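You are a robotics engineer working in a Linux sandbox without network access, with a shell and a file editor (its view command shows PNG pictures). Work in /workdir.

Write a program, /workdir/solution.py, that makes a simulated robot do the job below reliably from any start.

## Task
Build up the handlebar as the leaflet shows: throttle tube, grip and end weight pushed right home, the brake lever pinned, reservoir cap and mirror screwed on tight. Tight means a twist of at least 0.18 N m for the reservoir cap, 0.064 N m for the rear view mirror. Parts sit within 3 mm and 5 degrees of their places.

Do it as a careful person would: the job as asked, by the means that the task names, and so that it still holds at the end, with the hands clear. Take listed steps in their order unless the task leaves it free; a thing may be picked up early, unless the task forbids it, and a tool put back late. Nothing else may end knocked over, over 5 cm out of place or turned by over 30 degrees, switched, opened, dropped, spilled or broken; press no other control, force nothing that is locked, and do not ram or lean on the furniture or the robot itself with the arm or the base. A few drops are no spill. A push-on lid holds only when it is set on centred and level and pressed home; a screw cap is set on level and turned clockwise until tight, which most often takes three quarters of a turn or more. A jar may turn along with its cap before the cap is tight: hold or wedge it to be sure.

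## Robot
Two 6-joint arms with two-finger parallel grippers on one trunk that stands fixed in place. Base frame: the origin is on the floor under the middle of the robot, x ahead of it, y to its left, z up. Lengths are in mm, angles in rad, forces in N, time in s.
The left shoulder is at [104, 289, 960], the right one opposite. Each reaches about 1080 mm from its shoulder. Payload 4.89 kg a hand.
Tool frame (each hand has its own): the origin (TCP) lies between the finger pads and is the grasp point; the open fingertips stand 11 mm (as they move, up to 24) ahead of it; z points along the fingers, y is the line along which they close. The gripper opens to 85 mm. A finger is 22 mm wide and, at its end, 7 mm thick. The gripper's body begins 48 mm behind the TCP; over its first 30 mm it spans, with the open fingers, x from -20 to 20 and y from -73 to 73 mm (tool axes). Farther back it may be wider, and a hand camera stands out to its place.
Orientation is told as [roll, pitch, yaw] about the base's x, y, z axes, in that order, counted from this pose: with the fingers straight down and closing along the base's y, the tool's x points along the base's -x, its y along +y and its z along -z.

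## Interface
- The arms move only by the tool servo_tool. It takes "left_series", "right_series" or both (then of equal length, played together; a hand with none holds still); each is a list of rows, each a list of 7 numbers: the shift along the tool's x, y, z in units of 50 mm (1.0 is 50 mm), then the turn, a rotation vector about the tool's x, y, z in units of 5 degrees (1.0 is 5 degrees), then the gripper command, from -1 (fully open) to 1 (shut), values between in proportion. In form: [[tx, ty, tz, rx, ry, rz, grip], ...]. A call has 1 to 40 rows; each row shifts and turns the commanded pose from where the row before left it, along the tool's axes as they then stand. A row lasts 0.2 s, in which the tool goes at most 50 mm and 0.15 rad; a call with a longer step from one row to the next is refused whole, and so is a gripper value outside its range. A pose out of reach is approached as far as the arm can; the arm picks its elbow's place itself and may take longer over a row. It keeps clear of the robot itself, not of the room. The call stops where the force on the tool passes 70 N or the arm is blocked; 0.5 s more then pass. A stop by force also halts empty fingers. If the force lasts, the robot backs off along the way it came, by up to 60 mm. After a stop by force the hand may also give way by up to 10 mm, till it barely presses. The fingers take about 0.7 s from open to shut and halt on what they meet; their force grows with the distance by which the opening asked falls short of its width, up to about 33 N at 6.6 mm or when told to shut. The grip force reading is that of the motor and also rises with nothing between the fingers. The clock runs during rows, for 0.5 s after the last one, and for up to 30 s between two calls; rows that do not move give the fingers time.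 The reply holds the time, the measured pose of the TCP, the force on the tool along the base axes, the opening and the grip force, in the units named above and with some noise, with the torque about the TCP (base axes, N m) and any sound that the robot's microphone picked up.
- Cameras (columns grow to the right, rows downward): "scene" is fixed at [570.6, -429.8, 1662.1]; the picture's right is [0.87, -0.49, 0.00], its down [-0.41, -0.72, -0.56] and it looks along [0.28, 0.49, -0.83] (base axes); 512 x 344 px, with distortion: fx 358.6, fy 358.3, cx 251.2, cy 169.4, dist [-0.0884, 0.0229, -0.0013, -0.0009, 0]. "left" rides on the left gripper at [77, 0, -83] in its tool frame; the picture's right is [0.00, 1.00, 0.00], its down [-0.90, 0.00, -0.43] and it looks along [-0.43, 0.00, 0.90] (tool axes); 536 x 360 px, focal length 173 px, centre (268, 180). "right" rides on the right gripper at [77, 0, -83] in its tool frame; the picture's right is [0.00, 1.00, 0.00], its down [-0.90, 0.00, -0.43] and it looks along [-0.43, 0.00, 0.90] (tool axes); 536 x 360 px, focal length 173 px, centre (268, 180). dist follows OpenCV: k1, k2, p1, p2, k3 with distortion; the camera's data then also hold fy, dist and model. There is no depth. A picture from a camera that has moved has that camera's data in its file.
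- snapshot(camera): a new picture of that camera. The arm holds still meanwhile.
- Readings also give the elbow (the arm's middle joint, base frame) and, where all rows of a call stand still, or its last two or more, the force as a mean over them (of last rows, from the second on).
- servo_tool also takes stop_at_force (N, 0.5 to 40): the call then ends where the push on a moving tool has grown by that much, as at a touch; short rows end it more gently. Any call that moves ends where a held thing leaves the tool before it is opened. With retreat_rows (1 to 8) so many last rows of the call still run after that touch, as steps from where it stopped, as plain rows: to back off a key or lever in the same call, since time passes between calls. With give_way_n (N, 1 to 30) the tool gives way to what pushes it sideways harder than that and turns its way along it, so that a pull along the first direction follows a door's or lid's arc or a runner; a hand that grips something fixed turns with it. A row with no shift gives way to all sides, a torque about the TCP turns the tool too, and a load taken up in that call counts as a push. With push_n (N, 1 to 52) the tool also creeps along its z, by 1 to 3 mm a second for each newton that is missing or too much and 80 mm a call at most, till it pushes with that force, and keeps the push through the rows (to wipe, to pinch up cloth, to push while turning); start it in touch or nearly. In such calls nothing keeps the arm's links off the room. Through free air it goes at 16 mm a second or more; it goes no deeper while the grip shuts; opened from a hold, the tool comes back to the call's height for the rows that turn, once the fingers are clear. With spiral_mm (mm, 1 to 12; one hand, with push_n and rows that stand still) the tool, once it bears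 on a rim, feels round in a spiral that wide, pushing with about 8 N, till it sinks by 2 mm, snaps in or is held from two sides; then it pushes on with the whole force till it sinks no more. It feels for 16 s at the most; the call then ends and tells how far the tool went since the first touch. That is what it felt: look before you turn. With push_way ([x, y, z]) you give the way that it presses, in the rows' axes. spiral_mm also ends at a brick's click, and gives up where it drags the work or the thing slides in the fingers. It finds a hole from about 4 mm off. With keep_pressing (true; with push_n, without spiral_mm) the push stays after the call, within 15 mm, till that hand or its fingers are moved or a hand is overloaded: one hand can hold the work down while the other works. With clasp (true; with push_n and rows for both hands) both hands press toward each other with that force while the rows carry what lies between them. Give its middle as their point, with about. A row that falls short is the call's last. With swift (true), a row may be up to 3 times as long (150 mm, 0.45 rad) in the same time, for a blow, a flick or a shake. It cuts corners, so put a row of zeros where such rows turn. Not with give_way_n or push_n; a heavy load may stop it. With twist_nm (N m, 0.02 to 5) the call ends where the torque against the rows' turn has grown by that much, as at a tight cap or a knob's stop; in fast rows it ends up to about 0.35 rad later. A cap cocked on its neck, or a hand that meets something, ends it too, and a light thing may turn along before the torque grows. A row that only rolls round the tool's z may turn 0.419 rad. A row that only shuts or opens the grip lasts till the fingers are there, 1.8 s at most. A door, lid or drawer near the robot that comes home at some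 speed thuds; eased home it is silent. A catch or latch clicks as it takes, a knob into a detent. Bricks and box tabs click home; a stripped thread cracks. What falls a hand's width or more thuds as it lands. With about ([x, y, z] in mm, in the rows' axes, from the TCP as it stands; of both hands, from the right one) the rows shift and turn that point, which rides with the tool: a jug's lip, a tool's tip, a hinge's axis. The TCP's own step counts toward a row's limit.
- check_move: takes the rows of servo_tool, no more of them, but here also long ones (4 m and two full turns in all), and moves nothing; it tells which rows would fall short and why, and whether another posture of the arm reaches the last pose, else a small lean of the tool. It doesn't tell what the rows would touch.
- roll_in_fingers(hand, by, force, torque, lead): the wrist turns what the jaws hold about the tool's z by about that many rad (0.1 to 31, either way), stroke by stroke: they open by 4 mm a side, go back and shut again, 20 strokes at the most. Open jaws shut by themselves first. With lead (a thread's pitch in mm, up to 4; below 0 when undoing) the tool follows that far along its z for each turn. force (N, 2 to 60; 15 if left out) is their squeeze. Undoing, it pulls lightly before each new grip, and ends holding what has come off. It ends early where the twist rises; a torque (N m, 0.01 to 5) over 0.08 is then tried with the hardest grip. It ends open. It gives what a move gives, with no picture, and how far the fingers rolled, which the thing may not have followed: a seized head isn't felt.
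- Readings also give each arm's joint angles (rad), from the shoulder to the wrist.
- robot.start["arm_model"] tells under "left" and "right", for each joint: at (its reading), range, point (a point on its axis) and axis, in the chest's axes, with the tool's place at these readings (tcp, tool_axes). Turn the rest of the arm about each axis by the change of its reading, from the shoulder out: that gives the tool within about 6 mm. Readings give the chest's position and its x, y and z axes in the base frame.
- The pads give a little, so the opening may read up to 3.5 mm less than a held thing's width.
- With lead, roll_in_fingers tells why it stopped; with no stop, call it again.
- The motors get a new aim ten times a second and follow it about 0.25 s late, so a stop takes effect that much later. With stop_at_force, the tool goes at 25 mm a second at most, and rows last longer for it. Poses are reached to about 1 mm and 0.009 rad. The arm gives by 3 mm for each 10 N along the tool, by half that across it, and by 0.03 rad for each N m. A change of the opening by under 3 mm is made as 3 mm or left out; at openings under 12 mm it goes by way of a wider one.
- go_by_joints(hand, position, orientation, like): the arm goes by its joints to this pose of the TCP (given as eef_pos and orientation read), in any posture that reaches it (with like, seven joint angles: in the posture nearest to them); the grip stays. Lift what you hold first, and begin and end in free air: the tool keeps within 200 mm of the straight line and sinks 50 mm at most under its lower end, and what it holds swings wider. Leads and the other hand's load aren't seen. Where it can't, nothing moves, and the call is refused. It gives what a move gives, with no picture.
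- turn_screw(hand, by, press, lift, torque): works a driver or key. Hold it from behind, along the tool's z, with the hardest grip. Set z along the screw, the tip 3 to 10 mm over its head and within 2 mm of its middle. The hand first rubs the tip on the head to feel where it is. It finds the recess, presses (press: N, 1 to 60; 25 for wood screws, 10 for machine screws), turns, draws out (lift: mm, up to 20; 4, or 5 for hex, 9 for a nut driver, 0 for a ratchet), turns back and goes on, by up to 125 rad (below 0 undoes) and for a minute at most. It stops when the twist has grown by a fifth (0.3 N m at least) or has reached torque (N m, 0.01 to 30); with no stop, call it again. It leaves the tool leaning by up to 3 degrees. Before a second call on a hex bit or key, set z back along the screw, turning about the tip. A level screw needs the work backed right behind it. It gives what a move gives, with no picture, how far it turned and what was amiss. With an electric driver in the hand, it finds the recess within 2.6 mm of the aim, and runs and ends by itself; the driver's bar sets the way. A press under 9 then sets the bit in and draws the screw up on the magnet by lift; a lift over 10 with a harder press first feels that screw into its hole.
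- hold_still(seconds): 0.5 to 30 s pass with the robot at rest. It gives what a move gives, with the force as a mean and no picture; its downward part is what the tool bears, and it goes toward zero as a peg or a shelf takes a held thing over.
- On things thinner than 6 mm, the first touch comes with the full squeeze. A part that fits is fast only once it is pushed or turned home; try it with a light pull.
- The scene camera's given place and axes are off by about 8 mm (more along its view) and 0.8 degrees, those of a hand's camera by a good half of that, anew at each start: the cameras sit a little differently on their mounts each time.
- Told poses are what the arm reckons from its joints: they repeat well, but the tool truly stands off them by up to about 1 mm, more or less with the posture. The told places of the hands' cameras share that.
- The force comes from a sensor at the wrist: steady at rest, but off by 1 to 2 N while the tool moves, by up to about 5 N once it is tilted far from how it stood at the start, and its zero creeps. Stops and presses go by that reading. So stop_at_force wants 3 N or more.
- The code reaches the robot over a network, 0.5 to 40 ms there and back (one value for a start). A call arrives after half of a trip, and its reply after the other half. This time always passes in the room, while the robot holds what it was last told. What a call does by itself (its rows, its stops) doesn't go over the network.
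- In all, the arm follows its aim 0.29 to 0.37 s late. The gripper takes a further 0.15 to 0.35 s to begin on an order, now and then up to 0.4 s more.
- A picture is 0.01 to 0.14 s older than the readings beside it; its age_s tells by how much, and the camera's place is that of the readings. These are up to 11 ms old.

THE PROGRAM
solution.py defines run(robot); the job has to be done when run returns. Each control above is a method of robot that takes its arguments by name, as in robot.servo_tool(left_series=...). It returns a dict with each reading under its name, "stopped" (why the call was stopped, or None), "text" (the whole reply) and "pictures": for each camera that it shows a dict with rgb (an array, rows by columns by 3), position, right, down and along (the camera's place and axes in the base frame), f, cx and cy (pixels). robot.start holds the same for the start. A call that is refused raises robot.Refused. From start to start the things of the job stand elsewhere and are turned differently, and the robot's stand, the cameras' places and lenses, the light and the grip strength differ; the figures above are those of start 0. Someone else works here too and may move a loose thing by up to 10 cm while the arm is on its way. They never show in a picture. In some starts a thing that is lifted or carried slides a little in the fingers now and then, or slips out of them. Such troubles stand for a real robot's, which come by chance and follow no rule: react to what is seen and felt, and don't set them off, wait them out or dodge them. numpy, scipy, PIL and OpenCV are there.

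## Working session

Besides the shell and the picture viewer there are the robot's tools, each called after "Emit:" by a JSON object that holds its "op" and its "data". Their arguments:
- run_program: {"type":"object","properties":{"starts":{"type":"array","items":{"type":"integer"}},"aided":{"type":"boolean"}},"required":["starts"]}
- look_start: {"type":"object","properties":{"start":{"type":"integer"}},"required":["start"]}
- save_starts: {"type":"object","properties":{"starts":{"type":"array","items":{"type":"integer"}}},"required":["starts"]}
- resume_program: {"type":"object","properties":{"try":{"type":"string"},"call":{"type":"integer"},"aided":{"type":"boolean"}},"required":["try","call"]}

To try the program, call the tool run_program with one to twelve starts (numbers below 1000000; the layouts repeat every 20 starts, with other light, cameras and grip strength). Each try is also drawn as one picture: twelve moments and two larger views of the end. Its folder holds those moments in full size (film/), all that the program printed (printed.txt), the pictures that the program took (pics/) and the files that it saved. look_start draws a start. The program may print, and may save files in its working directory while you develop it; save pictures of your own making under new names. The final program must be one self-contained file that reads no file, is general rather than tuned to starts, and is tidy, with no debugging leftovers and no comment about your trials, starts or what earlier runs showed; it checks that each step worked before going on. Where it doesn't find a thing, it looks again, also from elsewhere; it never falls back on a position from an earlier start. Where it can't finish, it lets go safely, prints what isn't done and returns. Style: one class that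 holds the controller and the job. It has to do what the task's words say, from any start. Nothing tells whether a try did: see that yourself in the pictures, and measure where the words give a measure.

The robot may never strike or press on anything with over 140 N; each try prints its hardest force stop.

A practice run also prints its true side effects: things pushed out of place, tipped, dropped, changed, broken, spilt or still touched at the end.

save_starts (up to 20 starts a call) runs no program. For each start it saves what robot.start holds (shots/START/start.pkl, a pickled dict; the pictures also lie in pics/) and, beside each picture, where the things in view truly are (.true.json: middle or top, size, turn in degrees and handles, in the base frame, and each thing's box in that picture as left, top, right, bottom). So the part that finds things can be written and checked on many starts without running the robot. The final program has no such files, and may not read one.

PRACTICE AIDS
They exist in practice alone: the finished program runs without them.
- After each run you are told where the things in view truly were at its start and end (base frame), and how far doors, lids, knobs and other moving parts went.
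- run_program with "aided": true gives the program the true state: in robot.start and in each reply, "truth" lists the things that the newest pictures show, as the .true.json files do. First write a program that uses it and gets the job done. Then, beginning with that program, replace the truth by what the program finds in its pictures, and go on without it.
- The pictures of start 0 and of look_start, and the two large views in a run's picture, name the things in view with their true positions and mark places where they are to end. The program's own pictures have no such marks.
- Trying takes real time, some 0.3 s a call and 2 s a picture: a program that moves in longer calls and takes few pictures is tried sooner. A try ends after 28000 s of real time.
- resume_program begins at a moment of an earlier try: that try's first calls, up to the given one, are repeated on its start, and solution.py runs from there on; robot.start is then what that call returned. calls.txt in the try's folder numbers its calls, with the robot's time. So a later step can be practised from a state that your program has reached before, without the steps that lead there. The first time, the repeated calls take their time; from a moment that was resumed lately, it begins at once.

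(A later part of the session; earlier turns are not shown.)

View /workdir/v/a.png

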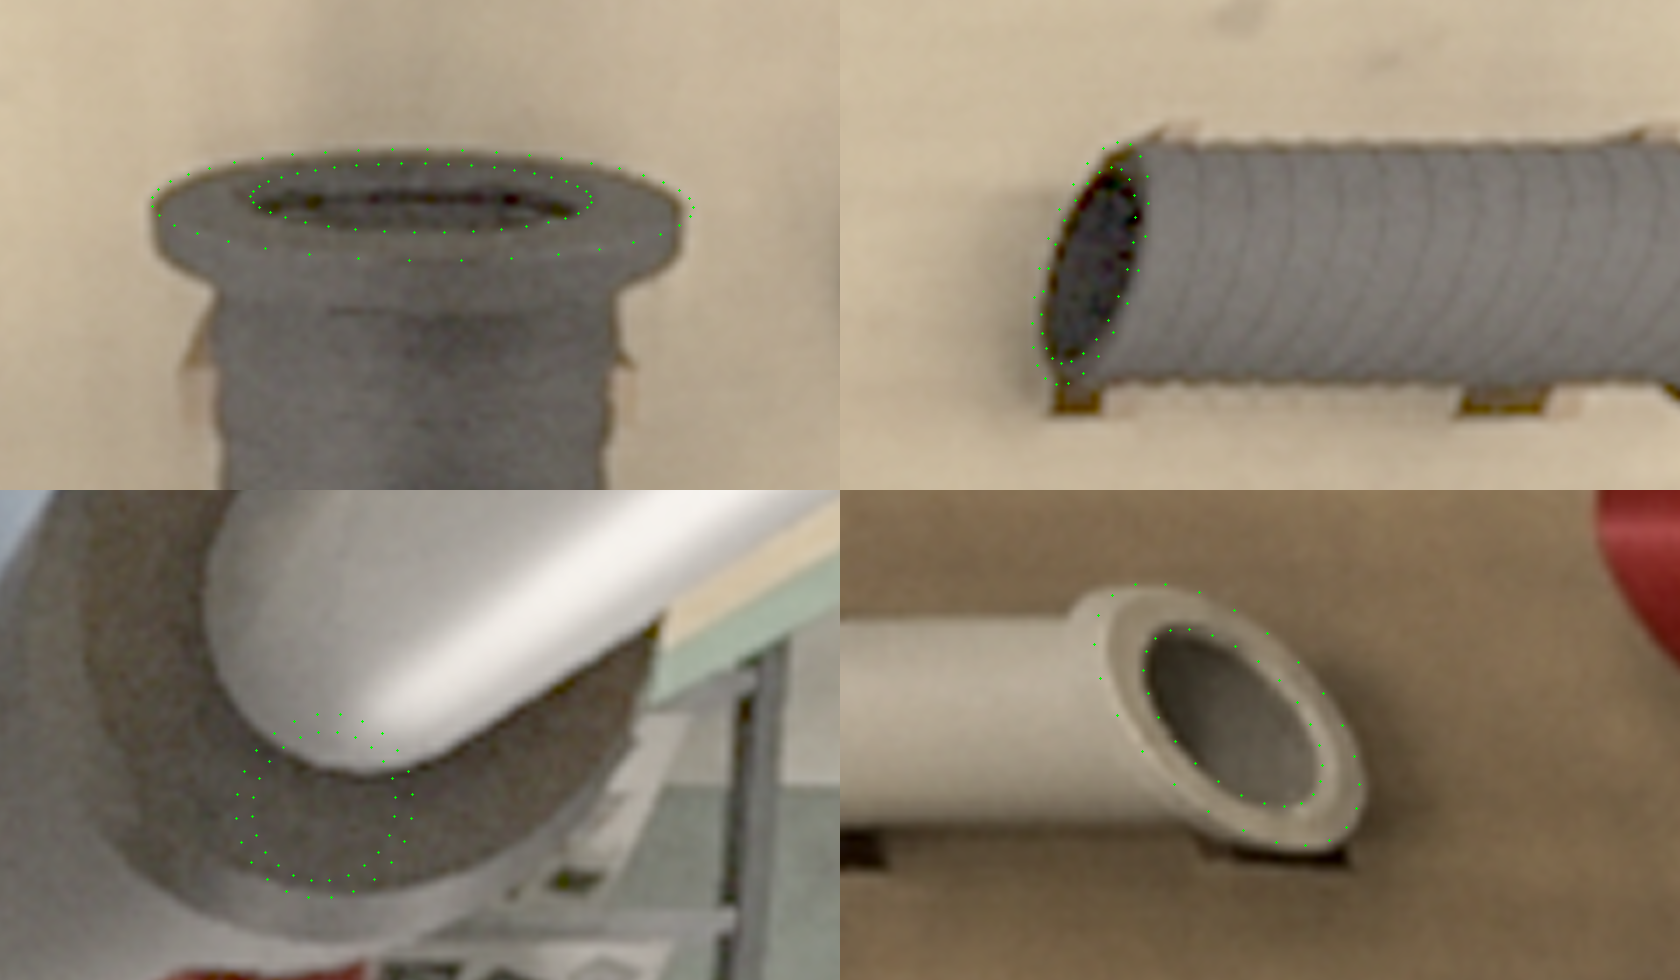

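```bash
cd /workdir; ls; ls dev runs; cat mk.sh; cat dev/base.py; cat dev/mot.py; cat dev/kin.py
```

```text
cal9.pkl
dev
m0.py
mk.sh
pics
runs
sheet.py
shots
show.py
solution.py
start0
t1.py
t2.py
t3.py
t4.py
t5.py
t6.py
t7.py
tab.py
v
dev:
base.py
e1.py
e2.py
e3.py
e4.py
e5.py
e6.py
e7.py
kin.py
mot.py
vis0.py

runs:
002_start1
003_start9
004_start9
005_start9
006_start9
007_start9
008_start9
009_start9
010_start9
#!/bin/bash
cd /workdir; cat dev/base.py dev/mot.py dev/$1.py > solution.py
import numpy as np, cv2, pickle, time
from scipy.spatial.transform import Rotation as Rot

R0 = np.diag([-1.0, 1.0, -1.0])
def unit(v):
    v = np.asarray(v, float); return v / np.linalg.norm(v)
def rpy(r=0, p=0, y=0):
    return Rot.from_euler('xyz', [r, p, y], degrees=True).as_matrix() @ R0
def frame(z, x):
    z = unit(z); x = unit(np.asarray(x, float) - z * np.dot(x, z)); return np.column_stack([x, np.cross(z, x), z])
CAM = np.array([77.0, 0, -83]); CAMA = unit([-0.431, 0, 0.9024]); CAMD = unit([-0.9024, 0, -0.431])
def campose(pos, along, down):
    a = unit(along); d = unit(np.asarray(down, float) - a * np.dot(down, a))
    C = np.column_stack([np.cross(d, a), d, a]); T = np.column_stack([[0, 1, 0], CAMD, CAMA])
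    R = C @ T.T
    return np.asarray(pos, float) - R @ CAM, R

class Dev:
    def __init__(s, robot):
        s.r = robot; s.last = robot.start; s.grip = {'left': -1.0, 'right': -1.0}; s.n = 0
        s.rd = dict(robot.start)
    def upd(s, o):
        s.last = o; s.rd.update({k: v for k, v in o.items() if k != 'pictures'}); return o
    def pose(s, h):
        return np.array(s.rd[h + '_eef_pos'], float), Rot.from_euler('xyz', s.rd[h + '_orientation']).as_matrix() @ R0
    def F(s, h): return np.array(s.rd[h + '_contact_force'])
    def rows(s, h, p1, R1, step=45, ang=0.14, start=None):
        p0, Ra = start if start is not None else s.pose(h)
        if R1 is None: R1 = Ra
        rv = Rot.from_matrix(Ra.T @ R1).as_rotvec(); d = np.asarray(p1, float) - p0
        n = max(1, int(np.ceil(max(np.linalg.norm(d) / step, np.linalg.norm(rv) / ang))))
        out = []
        for i in range(n):
            Ri = Ra @ Rot.from_rotvec(rv * i / n).as_matrix()
            out.append([*(Ri.T @ d / n / 50), *(np.degrees(rv / n) / 5), s.grip[h]])
        return [[float(x) for x in r] for r in out]
    def servo(s, h, rows, **k):
        return s.upd(s.r.servo_tool(**{h + '_series': rows}, **k))
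    def move(s, h, p, R=None, step=45, ang=0.14, v=True, **k):
        rows = s.rows(h, p, R, step, ang)
        for i in range(0, len(rows), 40):
            o = s.servo(h, rows[i:i + 40], **k)
            if o['stopped']: break
        q, Q = s.pose(h)
        if v: print(f"move {h} t={o['time_s']} to {np.round(p,1)} err {np.round(q-p,1)} rot {np.round(Rot.from_matrix(Q@(Q if R is None else R).T).as_rotvec(degrees=True),2)} F {s.F(h)} M {s.rd[h+'_moment']} w {s.rd[h+'_grip_width']} stop {o['stopped']}")
        return o
    def width(s, h, w, n=1):
        s.grip[h] = float(np.clip(1 - 2 * w / 85.0, -1, 1))
        o = s.servo(h, [[0, 0, 0, 0, 0, 0, s.grip[h]]] * n)
        print('grip', h, w, s.rd[h + '_grip_width'], s.rd[h + '_finger_force'], s.F(h), o['time_s'])
        return o
    def snap(s, c, name=None):
        o = s.upd(s.r.snapshot(camera=c)); p = dict(o['pictures'][c])
        if c != 'scene': p['tcp'], p['R'] = s.pose(c); p['w'] = s.rd[c + '_grip_width']
        p['truth'] = o.get('truth')
        s.n += 1
        if name: pickle.dump(p, open(f'{name}.pkl', 'wb'))
        return p
    def look(s, h, pos, target, down, name=None):
        p, R = campose(pos, np.asarray(target, float) - pos, down)
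        s.move(h, p, R); return s.snap(h, name)
class Kin:
    def __init__(s, start, h):
        m = start['arm_model'][h]; idx = [0, 1, 3, 4, 5, 6]; s.idx = idx
        C = np.array(start['chest axes']).T; c = np.array(start['chest position'])
        s.q0 = np.array(m['at'])[idx]; s.P = np.array(m['point'])[idx] @ C.T + c
        s.A = np.array([unit(a) for a in np.array(m['axis'])[idx]]) @ C.T
        s.tcp = C @ np.array(m['tcp']) + c; s.Rt = C @ np.array(m['tool_axes']).T; s.lim = np.array(m['range'])[idx]
    def fk(s, q):
        R = np.eye(3); t = np.zeros(3); P = []; A = []
        for i in range(6):
            P.append(R @ s.P[i] + t); A.append(R @ s.A[i])
            Ri = cv2.Rodrigues(s.A[i] * (q[i] - s.q0[i]))[0]
            t = t + R @ (s.P[i] - Ri @ s.P[i]); R = R @ Ri
        return R @ s.tcp + t, R @ s.Rt, np.array(P), np.array(A)
    def ik(s, p, R, q):
        q = np.array(q, float)
        for it in range(60):
            t, Rt, P, A = s.fk(q)
            e = np.r_[(p - t) / 300, cv2.Rodrigues(R @ Rt.T)[0].ravel()]
            if np.linalg.norm(e) < 1e-4: return q, True
            J = np.vstack([np.cross(A, t - P).T / 300, A.T])
            dq = J.T @ np.linalg.solve(J @ J.T + 1e-4 * np.eye(6), e)
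            q = np.clip(q + dq * min(1, 0.4 / np.abs(dq).max()), s.lim[:, 0], s.lim[:, 1])
        return q, False
np.set_printoptions(precision=2, suppress=True, linewidth=170)
ST9 = None
class D2(Dev):
    def __init__(s, robot):
        super().__init__(robot)
        s.kin = {h: Kin(robot.start, h) for h in ('left', 'right')} if 'arm_model' in robot.start else None
        for h in s.grip:
            if s.rd[h + '_finger_force'] > 5: s.grip[h] = 1.0
            else: s.grip[h] = float(np.clip(1 - 2 * s.rd[h + '_grip_width'] / 85, -1, 1))
    def q(s, h): return np.array(s.rd[h + '_joint angles'])[[0, 1, 3, 4, 5, 6]]
    def go(s, h, p, R=None, v=False, **k):
        p0, Ra = s.pose(h); p = np.array(p, float)
        if R is not None:
            tw = Rot.from_matrix(Ra.T @ R).as_rotvec()
            if abs(tw[2]) > 1.6:
                q6 = s.q(h)[5] * (-1 if h == 'left' else 1)
                a = tw[2] if abs(q6 + tw[2]) < 3.0 else tw[2] - np.sign(tw[2]) * 2 * np.pi
                s.move(h, (p0 + p) / 2, Ra @ Rot.from_rotvec([0, 0, a / 2]).as_matrix(), v=False)
        return s.move(h, p, R, v=v, **k)
    def say(s, h, tag, B=np.array([804, -30, 754.])):
        p, R = s.pose(h); o = s.last
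        extra = [l for l in o['text'].split('\n') if not l.startswith(('left_', 'right_', 'chest', 'time_s')) and 'joints allow' not in l]
        print(tag, f"t={s.rd['time_s']}", p - B, np.degrees(s.rd[h + '_orientation']), 'F', s.F(h), 'M', s.rd[h + '_moment'], 'w', s.rd[h + '_grip_width'], s.rd[h + '_finger_force'], extra)
    def truth(s, name, B=np.array([804, -30, 754.])):
        o = s.upd(s.r.snapshot(camera='scene'))
        for t in o.get('truth') or []:
            if any(n in t['name'] for n in name.split()): print('   TRUE', t['name'], np.array(t['centre']) - B, t['yaw'], t['tilt'], np.array(t['foot_top_z']) - 754)
    def still(s, h, n, **k):
        return s.servo(h, [[0, 0, 0, 0, 0, 0, s.grip[h]]] * n, **k)
class Kin:
    def __init__(s, start, h):
        m = start['arm_model'][h]; idx = [0, 1, 3, 4, 5, 6]; s.idx = idx
        C = np.array(start['chest axes']).T; c = np.array(start['chest position'])
        s.q0 = np.array(m['at'])[idx]; s.P = np.array(m['point'])[idx] @ C.T + c
        s.A = np.array([unit(a) for a in np.array(m['axis'])[idx]]) @ C.T
        s.tcp = C @ np.array(m['tcp']) + c; s.Rt = C @ np.array(m['tool_axes']).T; s.lim = np.array(m['range'])[idx]
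    def fk(s, q):
        R = np.eye(3); t = np.zeros(3); P = []; A = []
        for i in range(6):
            P.append(R @ s.P[i] + t); A.append(R @ s.A[i])
            Ri = cv2.Rodrigues(s.A[i] * (q[i] - s.q0[i]))[0]
            t = t + R @ (s.P[i] - Ri @ s.P[i]); R = R @ Ri
        return R @ s.tcp + t, R @ s.Rt, np.array(P), np.array(A)
    def ik(s, p, R, q):
        q = np.array(q, float)
        for it in range(60):
            t, Rt, P, A = s.fk(q)
            e = np.r_[(p - t) / 300, cv2.Rodrigues(R @ Rt.T)[0].ravel()]
            if np.linalg.norm(e) < 1e-4: return q, True
            J = np.vstack([np.cross(A, t - P).T / 300, A.T])
            dq = J.T @ np.linalg.solve(J @ J.T + 1e-4 * np.eye(6), e)
            q = np.clip(q + dq * min(1, 0.4 / np.abs(dq).max()), s.lim[:, 0], s.lim[:, 1])
        return q, False
```

```bash
cd /workdir; cat dev/e6.py; echo ------; cat dev/e7.py; echo -----; cat dev/vis0.py; echo ----; cat show.py
```

```text
def run(robot):
    d = D2(robot); B = np.array([804, -30, 754.]); h = 'right'; R = rpy(0, 0, -90)
    pick = np.array([-95, 230, 32]); zoff = 8
    d.go(h, B + pick + [0, 0, 150], R); d.width(h, 55)
    d.go(h, B + pick + [0, 0, zoff + 20], R); d.go(h, B + pick + [0, 0, zoff], R)
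    for w in [40, 31, 28, 25, 22, 19, 16, 13, 45, 29]: d.width(h, w)
    d.go(h, B + pick + [0, 0, 120], R, step=15); d.say(h, 'lifted'); d.truth('grip'); d.go(h, B + [-95, -200, 150], R, step=20); d.say(h, 'carried');  d.truth('grip')
    L = 'left'; d.go(L, B + [0, 156, 220], R); d.width(L, 50); d.go(L, B + [0, 156, 120], R); d.go(L, B + [0, 156, 97], R, stop_at_force=5); d.width(L, 0); d.say(L, 'hold')
    d.go(h, B + [0, -200, 80 + zoff], R, step=15); d.go(h, B + [0, -184, 80 + zoff], R, step=8); d.say(h, 'pre'); d.snap(h, 'g2'); d.truth('grip')
    for y in [-178, -174, -170, -165, -150, -130, -110, -90, -70, -55]:
        d.go(h, B + [0, y, 80 + zoff], R, step=3, stop_at_force=12); d.say(h, 'slide'); d.truth('grip')
        if d.last['stopped']: break
    d.snap(h, 'g3'); d.say(L, 'hold')
------
def run(robot):
    d = D2(robot); B = np.array([804, -30, 754.]); h = 'right'; R = rpy(0, 0, -90); L = 'left'
    d.grip[h] = 1 - 2 * 29 / 85
    z = 89.7
    d.go(h, B + [0, -190, z], R); d.go(h, B + [0, -184, z], R); d.say(h, 'pre'); d.truth('grip')
    for y in [-180, -177, -175, -173, -171, -169, -165, -160, -150, -130, -110, -90, -70, -55]:
        d.go(h, B + [0, y, z], R, step=2, stop_at_force=25); d.say(h, 'slide'); d.truth('grip')
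        if d.last['stopped']: break
    d.snap(h, 'g3'); d.say(L, 'hold')
-----
from scipy.optimize import least_squares
from scipy.ndimage import map_coordinates, gaussian_filter1d
TN = np.column_stack([[0, 1, 0], CAMD, CAMA])
def rv(v): return cv2.Rodrigues(np.asarray(v, float))[0]
class V:
    def __init__(s, p, mode='cam'):
        s.rgb = p['rgb'].astype(np.float32); s.raw = p['rgb']; s.w = p.get('w')
        s.C0 = Rot.from_matrix(np.column_stack([p['right'], p['down'], p['along']])).as_matrix(); s.p0 = np.array(p['position'], float)
        s.Rt = s.C0 @ TN.T; s.tcp = s.p0 - s.Rt @ CAM
        if mode == 'tcp': s.tcp = p['tcp']; s.Rt = p['R']
        if mode == 'mix': s.tcp = p['tcp']
        s.set(np.zeros(6))
    def set(s, c):
        c = np.r_[c, np.zeros(10 - len(c))]
        s.pos = s.tcp + s.Rt @ (CAM + c[:3]); s.C = s.Rt @ TN @ rv(c[3:6] / 100)
        s.f = 172.8 + c[6]; s.cx = 267.5 + c[7]; s.cy = 179.5 + c[8]; s.k = c[9] / 1000; return s
    def proj(s, P):
        q = (np.asarray(P, float) - s.pos) @ s.C; z = np.maximum(q[..., 2:], 1.0); xy = q[..., :2] / z
        xy = xy * (1 + s.k * np.minimum((xy ** 2).sum(-1, keepdims=True), 5))
        return xy * s.f + [s.cx, s.cy]
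    def ray(s, uv):
        uv = np.asarray(uv, float); d = np.concatenate([(uv - [s.cx, s.cy]) / s.f, np.ones(uv.shape[:-1] + (1,))], -1) @ s.C.T
        return d / np.linalg.norm(d, axis=-1, keepdims=True)
    def plane(s, uv, val, ax=2):
        d = s.ray(uv); return s.pos + d * ((val - s.pos[ax]) / d[..., ax])[..., None]
def seg(a, b, n):
    a = np.array(a, float); b = np.array(b, float); t = (np.arange(n) + .5)[:, None] / n
    return a + (b - a) * t, np.tile(unit(b - a), (n, 1))
def circ(c, ax, r, n=40, a0=0, a1=360):
    ax = unit(ax); u = unit(np.cross(ax, [0, 0, 1.]) if abs(ax[2]) < .9 else np.cross([0, 1., 0], ax)); w = np.cross(ax, u)
    t = np.radians(a0 + (a1 - a0) * (np.arange(n) + .5) / n)[:, None]
    return np.array(c, float) + r * (np.cos(t) * u + np.sin(t) * w), -np.sin(t) * u + np.cos(t) * w
def sides(a, b, r, eye, n=10):
    a = np.array(a, float); b = np.array(b, float); ax = unit(b - a); e = eye - a; e = e - ax * (e @ ax); D = np.linalg.norm(e); e /= D; w = np.cross(ax, e)
    c = min(r / D, .99); sn = np.sqrt(1 - c * c); o1 = r * (c * e + sn * w); o2 = r * (c * e - sn * w)
    return cat(seg(a + o1, b + o1, n), seg(b + o2, a + o2, n))
def cat(*l): return np.vstack([x[0] for x in l]), np.vstack([x[1] for x in l])
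def samp(img, uv):
    sh = uv.shape[:-1]; m = uv.reshape(-1, sh[-1], 2).astype(np.float32)
    return np.stack([map_coordinates(img[..., k], [m[..., 1], m[..., 0]], order=1, mode='nearest') for k in range(3)], -1).reshape(sh + (3,))
def edges(v, P, T, rng, feat=None, thr=6):
    p = v.proj(P); t = v.proj(P + T * .1) - p; t /= np.linalg.norm(t, axis=1, keepdims=True) + 1e-9; n = t[:, ::-1] * [1, -1]
    ok = (((P - v.pos) @ v.C[:, 2]) > 15) & (p[:, 0] > 4) & (p[:, 0] < 531) & (p[:, 1] > 4) & (p[:, 1] < 355)
    s = np.arange(-rng - 3, rng + 3.01, .5)
    prof = sum(samp(v.rgb, p[:, None] + n[:, None] * s[None, :, None] + k * t[:, None]) for k in (-1, 0, 1)) / 3
    if feat is None: g = np.linalg.norm(gaussian_filter1d(prof, 1.5, 1, order=1), axis=2) * 2
    else: g = gaussian_filter1d(feat(prof), 1.5, 1, order=1) * 2
    gg = g * np.exp(-.5 * (s / (rng + .5)) ** 2); gg[:, :6] = -9; gg[:, -6:] = -9
    i = gg.argmax(1); r = np.arange(len(p)); ok &= (g[r, i] > thr) & (i > 6) & (i < len(s) - 7)
    w = prof[r[:, None], i[:, None] + np.arange(-6, 7)]; d = w[:, -2:].mean(1) - w[:, :2].mean(1)
    dv = np.maximum(np.diff((w * d[:, None]).sum(2), axis=1), 0) ** 2
    off = s[i] + (dv * (np.arange(12) - 5.5) * .5).sum(1) / (dv.sum(1) + 1e-9)
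    return p + n * off[:, None], n, ok, w[:, :2].mean(1), w[:, -2:].mean(1)
def fit(model, x0, views, rngs=(6, 4, 2, 2), sig=None, setcam=None, vis=None):
    x = np.array(x0, float); x0 = x.copy(); sig = np.full(len(x), 1e3) if sig is None else np.array(sig, float)
    for rng in rngs:
        M = []
        for v in views:
            if setcam: setcam(x, v)
            m = []
            for P, T, feat, thr in model(x, v):
                q, n, ok, ca, cb = edges(v, P, T, rng, feat, thr)
                if vis: ok &= vis(v, P, q, ca, cb)
                m.append((q, n, ok))
            M.append([np.concatenate(z) for z in zip(*m)])
        def res(x):
            o = []
            for v, (q, n, ok) in zip(views, M):
                if setcam: setcam(x, v)
                P = np.vstack([c[0] for c in model(x, v)]); o.append(((v.proj(P) - q) * n).sum(1)[ok])
            return np.concatenate(o + [(x - x0) / sig * .3])
        r = least_squares(res, x, loss='cauchy', f_scale=max(.3, rng / 6)); x = r.x
    e = res(x)[:-len(x)]
    sd = np.sqrt(np.diag(np.linalg.pinv(r.jac.T @ r.jac))) * .3
    return x, sd, e, M
def overlay(v, curves, sc=4, crop=None, pts=None, gain=1.0):
    im = cv2.resize(np.clip(255 * (v.rgb[:, :, ::-1] / 255) ** gain, 0, 255).astype(np.uint8), None, fx=sc, fy=sc, interpolation=cv2.INTER_CUBIC)
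    for P in curves:
        for u in v.proj(P):
            if abs(u).max() < 2000: cv2.circle(im, tuple(((u + .5) * sc - .5).round().astype(int)), 1, (0, 255, 0), -1)
    if pts is not None:
        for u in pts: cv2.circle(im, tuple(((u + .5) * sc - .5).round().astype(int)), 1, (255, 0, 255), -1)
    if crop: im = im[crop[1] * sc:crop[3] * sc, crop[0] * sc:crop[2] * sc]
    return im
def tile(ims, cols, out='v/a.png'):
    H = max(i.shape[0] for i in ims); W = max(i.shape[1] for i in ims)
    ims = [np.pad(i, ((0, H - i.shape[0]), (0, W - i.shape[1]), (0, 0))) for i in ims]
    while len(ims) % cols: ims.append(np.zeros_like(ims[0]))
    cv2.imwrite(out, np.vstack([np.hstack(ims[i:i + cols]) for i in range(0, len(ims), cols)]))
np.set_printoptions(precision=2, suppress=True, linewidth=170)
----
import sys,pickle,cv2,numpy as np
# show.py out scale cols files...
out,sc,cols=sys.argv[1],float(sys.argv[2]),int(sys.argv[3]); ims=[]
for f in sys.argv[4:]:
    crop=None
    if '@' in f: f,c=f.split('@'); crop=[int(x) for x in c.split(',')]
    im=pickle.load(open(f,'rb'))['rgb'][:,:,::-1] if f.endswith('pkl') else cv2.imread(f)
    if crop: im=im[crop[1]:crop[3],crop[0]:crop[2]]
    ims.append(cv2.resize(im,None,fx=sc,fy=sc,interpolation=cv2.INTER_CUBIC if sc>=1 else cv2.INTER_AREA))
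H=max(i.shape[0] for i in ims);W=max(i.shape[1] for i in ims)
ims=[np.pad(i,((0,H-i.shape[0]),(0,W-i.shape[1]),(0,0))) for i in ims]
while len(ims)%cols: ims.append(np.zeros_like(ims[0]))
cv2.imwrite(out,np.vstack([np.hstack(ims[i:i+cols]) for i in range(0,len(ims),cols)]))
```

View /workdir/start0/pics/000_scene.png

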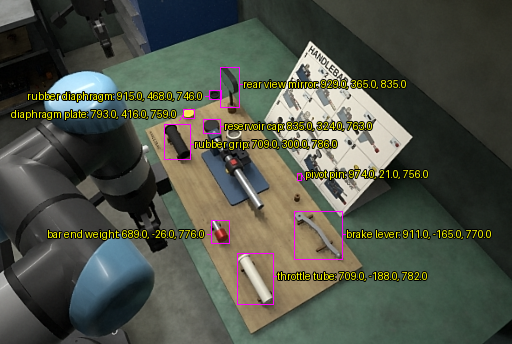

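```bash
cd /workdir; ls -la v | head -50; for r in runs/00[3-9]* runs/010*; do echo $r; ls $r | tr '\n' ' '; echo; done; cat shots/9/pics/*right*.true.json 2>/dev/null | head -60; ls shots/9 shots/9/*
```

```text
total 3624
drwxr-xr-x 2 agent agent    4096 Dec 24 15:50 .
drwxr-xr-x 8 agent agent    4096 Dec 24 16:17 ..
-rw-r--r-- 1 agent agent 1041814 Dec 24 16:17 a.png
-rw-r--r-- 1 agent agent 2654366 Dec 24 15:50 b.png
runs/003_start9
calls.txt film film.png leaf0.pkl leaf1.pkl pics printed.txt scene.pkl solution.py top0.pkl top1.pkl 
runs/004_start9
calls.txt d0.pkl film film.png g0.pkl h0.pkl h1.pkl h2.pkl h3.pkl h4.pkl h5.pkl h6.pkl l0.pkl l1.pkl leaf0.pkl leaf1.pkl m0.pkl pics printed.txt solution.py t0.pkl w0.pkl 
runs/005_start9
calls.txt f0.pkl f1.pkl f2.pkl film film.png pics printed.txt solution.py t1.pkl t2.pkl t3.pkl t4.pkl t5.pkl w0.pkl w20.pkl w40.pkl w60.pkl w85.pkl 
runs/006_start9
calls.txt film film.png pics printed.txt solution.py 
runs/007_start9
calls.txt film film.png grip0.pkl grip1.pkl grip2.pkl grip3.pkl grip4.pkl pics printed.txt solution.py tube0.pkl tube1.pkl tube2.pkl tube3.pkl tube4.pkl weight0.pkl weight1.pkl weight2.pkl weight3.pkl weight4.pkl 
runs/008_start9
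calls.txt film film.png g2.pkl g3.pkl gw32.pkl gw35.pkl gw38.pkl gw42.pkl hold.pkl pics printed.txt solution.py 
runs/009_start9
calls.txt film film.png g2.pkl g3.pkl pics printed.txt solution.py 
runs/010_start9
calls.txt film film.png g3.pkl pics printed.txt solution.py 
{"time_s": 0.0, "things": [{"name": "throttle tube", "centre": [709.0, -288.0, 782.0], "size": [34.0, 34.0, 125.0], "yaw": -39.0, "tilt": 90, "foot_top_z": [765.0, 799.0], "box": [249, 172, 294, 184]}, {"name": "rubber grip", "centre": [709.0, 200.0, 786.0], "size": [44.0, 44.0, 119.0], "yaw": -119.0, "tilt": 90, "foot_top_z": [764.0, 808.0], "box": [417, 171, 473, 186]}, {"name": "bar end weight", "centre": [689.0, -126.0, 776.0], "size": [30.0, 30.0, 60.0], "yaw": -93.0, "tilt": 90, "foot_top_z": [761.0, 791.0], "box": [317, 166, 340, 176]}, {"name": "brake lever", "centre": [911.0, -265.0, 770.0], "size": [162.0, 46.0, 16.0], "yaw": -90.0, "tilt": 0, "foot_top_z": [762.0, 778.0], "box": [254, 225, 302, 237]}, {"name": "pivot pin", "centre": [974.0, -115.0, 756.0], "size": [13.0, 13.0, 32.0], "yaw": -118.0, "tilt": 0, "foot_top_z": [740.0, 772.0]}, {"name": "rubber diaphragm", "centre": [777.0, 249.0, 760.0], "size": [40.0, 40.0, 12.0], "yaw": -164.0, "tilt": 0, "foot_top_z": [754.0, 766.0], "box": [435, 189, 450, 201]}, {"name": "diaphragm plate", "centre": [813.0, 320.0, 759.0], "size": [38.0, 38.0, 11.0], "yaw": 178.0, "tilt": 0, "foot_top_z": [754.0, 765.0], "box": [453, 199, 467, 210]}, {"name": "reservoir cap", "centre": [869.0, 195.0, 763.0], "size": [50.0, 50.0, 18.0], "yaw": -90.0, "tilt": 0, "foot_top_z": [754.0, 772.0], "box": [405, 220, 419, 227]}, {"name": "rear view mirror", "centre": [929.0, 265.0, 835.0], "size": [96.0, 16.0, 161.0], "yaw": -90.0, "tilt": 0, "foot_top_z": [755.0, 916.0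], "box": [430, 235, 490, 274]}]}shots/9/start.pkl

shots/9:
pics
start.pkl

shots/9/pics:
000_left.json
000_left.png
000_left.true.json
000_right.json
000_right.png
000_right.true.json
000_scene.json
000_scene.png
000_scene.true.json
```

```bash
cd /workdir; cat runs/007_start9/calls.txt | cut -c1-200; cat runs/007_start9/printed.txt | cut -c1-250; cat m0.py; cat t4.py; cat tab.py
```

```text
1 1.8 s servo_tool
2 4.9 s servo_tool
3 6.2 s servo_tool
4 7.5 s servo_tool
5 7.5 s snapshot
6 8.4 s servo_tool
7 9.9 s servo_tool
8 10.0 s snapshot
9 11.3 s servo_tool
10 12.4 s servo_tool
11 13.7 s servo_tool
12 14.6 s servo_tool
13 14.7 s snapshot
14 14.7 s snapshot
15 17.4 s servo_tool
16 19.5 s servo_tool
17 21.6 s servo_tool
18 23.8 s servo_tool
19 25.9 s servo_tool
20 28.0 s servo_tool
21 28.0 s snapshot
22 28.0 s snapshot
23 29.8 s servo_tool
24 30.9 s servo_tool
25 30.9 s snapshot
26 31.0 s snapshot
27 33.1 s servo_tool
28 34.0 s servo_tool
29 35.3 s servo_tool
30 35.3 s snapshot
31 36.3 s servo_tool
32 38.7 s servo_tool
33 38.7 s snapshot
34 40.0 s servo_tool
35 42.7 s servo_tool
36 44.0 s servo_tool
37 45.0 s servo_tool
38 45.0 s snapshot
39 45.0 s snapshot
40 46.6 s servo_tool
41 49.3 s servo_tool
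42 51.8 s servo_tool
43 53.7 s servo_tool
44 55.6 s servo_tool
45 57.5 s servo_tool
46 57.6 s snapshot
47 57.6 s snapshot
48 60.0 s servo_tool
49 61.1 s servo_tool
50 61.1 s snapshot
51 61.1 s snapshot
52 62.4 s servo_tool
53 63.4 s servo_tool
54 64.7 s servo_tool
55 64.7 s snapshot
56 65.6 s servo_tool
57 67.3 s servo_tool
58 67.3 s snapshot
59 68.7 s servo_tool
60 69.8 s servo_tool
61 71.2 s servo_tool
62 72.1 s servo_tool
63 72.1 s snapshot
64 72.2 s snapshot
65 74.5 s servo_tool
66 75.6 s servo_tool
67 76.7 s servo_tool
68 77.8 s servo_tool
69 78.9 s servo_tool
70 80.0 s servo_tool
71 80.1 s snapshot
72 80.1 s snapshot
73 81.4 s servo_tool
74 82.5 s servo_tool
75 82.5 s snapshot
76 82.6 s snapshot
grip right 55 55.2 0.1 [0.  0.1 0. ] 6.2
grip right 0 26.5 38.6 [0.3 0.1 0.5] 9.9
gripped t=9.9 [ -95.4 -258.9   35.6] [  0.17   0.11 -90.3 ] F [0.3 0.1 0.5] M [-0.02, 0.01, 0.03] w 26.5 38.6 []
pre t=14.6 [   0.  -187.1   87.7] [ -0.17  -0.52 -89.78] F [ 0.1 -0.1 -0.2] M [0.02, 0.0, -0.01] w 26.5 38.8 []
   TRUE throttle tube [   0. -186.   80.] -37.0 89 [62. 98.]
enter t=17.4 [   0.3 -168.    87.5] [  0.17   0.11 -90.13] F [ 0.  -0.2  0. ] M [0.03, 0.01, 0.02] w 26.5 38.6 []
slide t=19.5 [  -0.1 -143.4   88.4] [  0.17   0.11 -90.13] F [-0.1  0.  -0.1] M [0.0, -0.03, 0.0] w 26.5 39.0 []
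slide t=21.6 [   0.3 -118.6   87.9] [  0.17   0.11 -90.13] F [-0.1 -0.5 -0.1] M [0.07, -0.04, 0.0] w 26.5 38.4 []
slide t=23.8 [  0.1 -93.7  87.5] [ -0.29   0.17 -89.61] F [ 0.4  0.  -0.3] M [0.0, 0.02, 0.0] w 26.5 39.0 []
slide t=25.9 [ -0.1 -68.1  88.2] [ -0.23  -0.17 -89.9 ] F [ 0.2 -0.7  0.3] M [0.09, -0.05, -0.03] w 26.0 38.6 []
slide t=28.0 [  0.3 -53.3  87.7] [  0.11  -0.63 -90.3 ] F [ -0.5 -21.7   0.8] M [0.03, 0.06, 0.13] w 26.5 38.2 []
   TRUE throttle tube [  0. -53.  80.] -2.0 90 [62. 97.]
grip right 55 54.7 0.0 [-0.5 -0.1  0.2] 29.8
open t=29.8 [  0.2 -52.5  87.8] [  0.11  -0.74 -90.3 ] F [-0.5 -0.1  0.2] M [0.01, -0.08, 0.0] w 54.7 0.0 []
   TRUE throttle tube [  0. -53.  79.] 11.0 90 [62. 96.]
grip right 55 54.7 0.1 [0.2 0.1 0. ] 34.0
grip right 0 16.3 39.0 [-0.2 -0.3  1.3] 38.7
gripped t=38.7 [-94.7 221.9  40.8] [  0.    -0.11 -89.9 ] F [-0.2 -0.3  1.3] M [0.01, 0.0, -0.01] w 16.3 39.0 []
pre t=45.0 [   0.1 -189.9   88.1] [  0.11   0.06 -89.78] F [-0.1  0.  -0.4] M [-0.01, -0.02, 0.0] w 16.3 38.4 []
   TRUE rubber grip [   0. -181.   77.] 172.0 90 [54. 99.]
enter t=46.6 [   0.  -186.3   88.6] [  0.    -0.4  -90.01] F [ 0.4 -0.7 -0.2] M [-0.01, 0.02, 0.0] w 16.3 38.6 ["stopped in row 5 (right hand): the force on the tool changed by as much as was asked; the commanded pose now lies on the row's line, as f
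slide t=49.3 [   0.5 -157.3   87.6] [ -0.23  -0.97 -90.18] F [ -1.9 -26.   -1.4] M [-0.34, 0.01, 0.05] w 16.3 39.3 []
slide t=51.8 [  -0.6 -124.5   87.1] [  0.    -0.4  -90.18] F [ -0.9 -25.6  -1.4] M [-0.43, 0.04, -0.01] w 16.3 39.2 []
slide t=53.7 [  -0.2 -100.1   87.6] [ -0.11  -0.11 -90.01] F [ -1.4 -22.   -5.7] M [-0.67, 0.03, 0.01] w 16.3 38.8 []
slide t=55.6 [ -0.7 -77.   88. ] [  0.11   0.23 -90.13] F [ -1.1 -20.8  -5.6] M [-0.63, -0.02, 0.03] w 16.3 38.6 []
slide t=57.5 [  0.  -53.4  88.3] [ -0.4    0.06 -89.78] F [ -1.6 -18.3  -5.9] M [-0.61, 0.13, 0.01] w 16.3 38.5 []
   TRUE rubber grip [  0. -45.  78.] 165.0 91 [ 54. 101.]
grip right 55 55.2 0.0 [0.2 0.1 0.3] 60.0
open t=60.0 [  0.  -53.5  88.4] [ -0.4    0.23 -89.9 ] F [0.2 0.1 0.3] M [-0.01, 0.03, 0.01] w 55.2 0.0 []
   TRUE rubber grip [ 78. -51.  19.] -9.0 92 [-9. 48.]
grip right 55 55.2 0.1 [-0.1  0.3 -0.3] 63.4
grip right 0 29.7 38.9 [ 0.  -0.2  1. ] 67.3
gripped t=67.3 [-115.1 -112.    35.9] [  0.11  -0.11 -90.3 ] F [ 0.  -0.2  1. ] M [0.03, 0.0, 0.02] w 29.7 38.9 []
pre t=72.1 [   0.5 -169.9   94.1] [  0.23   0.   -90.07] F [-0.3 -0.2 -0.9] M [0.04, -0.06, -0.01] w 29.7 39.1 []
   TRUE bar end weight [   0. -154.   80.] 171.0 90 [65. 95.]
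enter t=74.5 [  -0.7 -154.7   94.1] [  0.23   0.   -90.07] F [ 0.1 -0.4 -0.7] M [0.07, 0.01, 0.01] w 29.7 38.9 []
slide t=75.6 [  -0.4 -148.6   93.6] [ -0.4    0.   -90.07] F [ 0.2 -0.1 -1. ] M [-0.01, 0.01, 0.0] w 29.7 38.9 []
slide t=76.7 [   0.4 -141.9   94.2] [  0.17   0.   -90.13] F [ 0.1 -0.2 -1.1] M [0.02, -0.01, 0.01] w 29.7 38.6 []
slide t=77.8 [  -0.7 -134.8   94.4] [  0.23   0.   -89.61] F [ 0.1  0.2 -0.9] M [-0.03, 0.0, 0.01] w 29.7 38.8 []
slide t=78.9 [   0.6 -128.9   94. ] [ -0.4    0.   -90.13] F [ 0.3 -0.2 -1. ] M [0.03, 0.04, 0.0] w 29.7 39.0 []
slide t=80.0 [   0.5 -122.7   93.6] [  0.06   0.   -90.13] F [ 0.   0.1 -1.1] M [-0.02, -0.01, 0.01] w 29.7 38.9 []
   TRUE bar end weight [   0. -106.   80.] -145.0 90 [65. 95.]
grip right 55 55.7 0.0 [ 0.1  0.1 -0.3] 81.4
open t=81.4 [   0.5 -122.7   93.6] [  0.17   0.   -90.13] F [ 0.1  0.1 -0.3] M [-0.01, 0.0, 0.01] w 55.7 0.0 []
   TRUE bar end weight [   1. -106.   15.] -180.0 90 [-2. 32.]
import os; os.environ['OMP_NUM_THREADS']='1'; os.environ['OPENBLAS_NUM_THREADS']='1'
exec(open('dev/base.py').read()); exec(open('dev/vis0.py').read())
cal=pickle.load(open('cal9.pkl','rb')); W={}
for hand,names in [('right',['003_start9/top0','003_start9/top1','003_start9/leaf1']+['004_start9/'+n for n in 'h0 h1 h2 h3 h4 l0 l1 t0 w0'.split()]),('left',['004_start9/'+n for n in 'g0 d0 m0 h5 h6'.split()])]:
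    for n in names:
        v=V(pickle.load(open(f'runs/{n}.pkl','rb')),'tcp'); v.tcp=v.tcp-cal[hand][6:9]; W[n.split('/')[1]]=v.set(cal[hand][:6])
def tri(**o):
    A=np.zeros((3,3));b=np.zeros(3);U={}
    for n,(u,w) in o.items():
        U[n]=np.array([u%965+.5,w%648+.5])/1.8-.5; d=W[n].ray(U[n]); M=np.eye(3)-np.outer(d,d); A+=M; b+=M@W[n].pos
    X=np.linalg.solve(A,b); return X,[np.linalg.norm(W[n].proj(X)-U[n]).round(1).item() for n in o]
for n in 'f0 f1 f2 w20 w40 w60 w85'.split():
    v=V(pickle.load(open(f'runs/005_start9/{n}.pkl','rb')),'tcp'); v.tcp=v.tcp-cal['right'][6:9]; W[n]=v.set(cal['right'][:6])
def box(lo,hi,n=12):
    o=[]
    for ax in range(3):
        for i in (0,1):
            for j in (0,1):
                a=np.array(lo,float); b=a.copy(); b[ax]=hi[ax]
                for k,m in zip([(ax+1)%3,(ax+2)%3],(i,j)):
                    if m: a[k]=b[k]=hi[k]
                o.append(seg(a,b,n)[0])
    return np.vstack(o)
import os; os.environ['OMP_NUM_THREADS']='1'; os.environ['OPENBLAS_NUM_THREADS']='1'
src=open('t3.py').read().split('for hand,names')[0]; exec(src)
cal={}
for hand,names in [('right',['003_start9/top0','003_start9/top1','003_start9/leaf0']+['004_start9/'+n for n in 'leaf0 h0 h1 h2 h3 h4 l0 l1 t0 w0'.split()]),('left',['004_start9/'+n for n in 'g0 d0 m0 h5 h6'.split()])]:
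    vs=[L(n,'tcp') for n in names]
    for v in vs: v.pos0=v.pos.copy()
    x0=np.r_[np.zeros(6),804,-30,754,0,0,0]; sig=np.r_[[20]*6,[10 if hand=='right' else .01]*3,1e-3,1,1]
    x,sd,e,M=fit(lambda x,v:board(x[6:],v),x0,vs,(16,8,4,2,2),sig,lambda x,v:v.set(x[:6]),vis)
    print(hand,x,len(e),np.median(abs(e)).round(3),e.std().round(3)); cal[hand]=x
    for n,v,(q,nn,ok) in zip(names,vs,M):
        r=((v.proj(board(x[6:],v)[0][0])-q)*nn).sum(1)
        print(n,[ (int(ok[a:b].sum()),round(float(np.median(r[a:b][ok[a:b]])),2)) if ok[a:b].any() else None for a,b in [(0,60),(60,190),(190,250),(250,380)]])
pickle.dump(cal,open('cal9.pkl','wb'))
import json,pickle,numpy as np
names={}
for s in range(20):
    th={}
    for c in ['scene','left','right']:
        for t in json.load(open(f'shots/{s}/pics/000_{c}.true.json'))['things']:
            th[t['name']]=t
    for n,t in th.items(): names.setdefault(n,{})[s]=t
for n,v in names.items():
    print(n)
    for s,t in v.items(): print('  ',s,{k:x for k,x in t.items() if k not in('name','box')})
for s in range(20):
    d=pickle.load(open(f'shots/{s}/start.pkl','rb'))
    print(s,d['left_eef_pos'],d['right_eef_pos'],d['chest position'],d['pictures']['scene']['position'],d['pictures']['scene']['f'],d['pictures']['scene']['rgb'].shape,d['pictures']['left']['f'],d['pictures']['left']['rgb'].shape)
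```

```bash
cd /workdir; python3 show.py v/a.png 1.8 2 runs/004_start9/leaf0.pkl runs/004_start9/leaf1.pkl runs/003_start9/top0.pkl runs/003_start9/top1.pkl; python3 show.py v/b.png 1.8 2 runs/004_start9/{h0,h1,h2,h3}.pkl;  python3 show.py v/c.png 1.8 2 runs/004_start9/{g0,d0,m0,l0}.pkl
```

```text
(no output)
```

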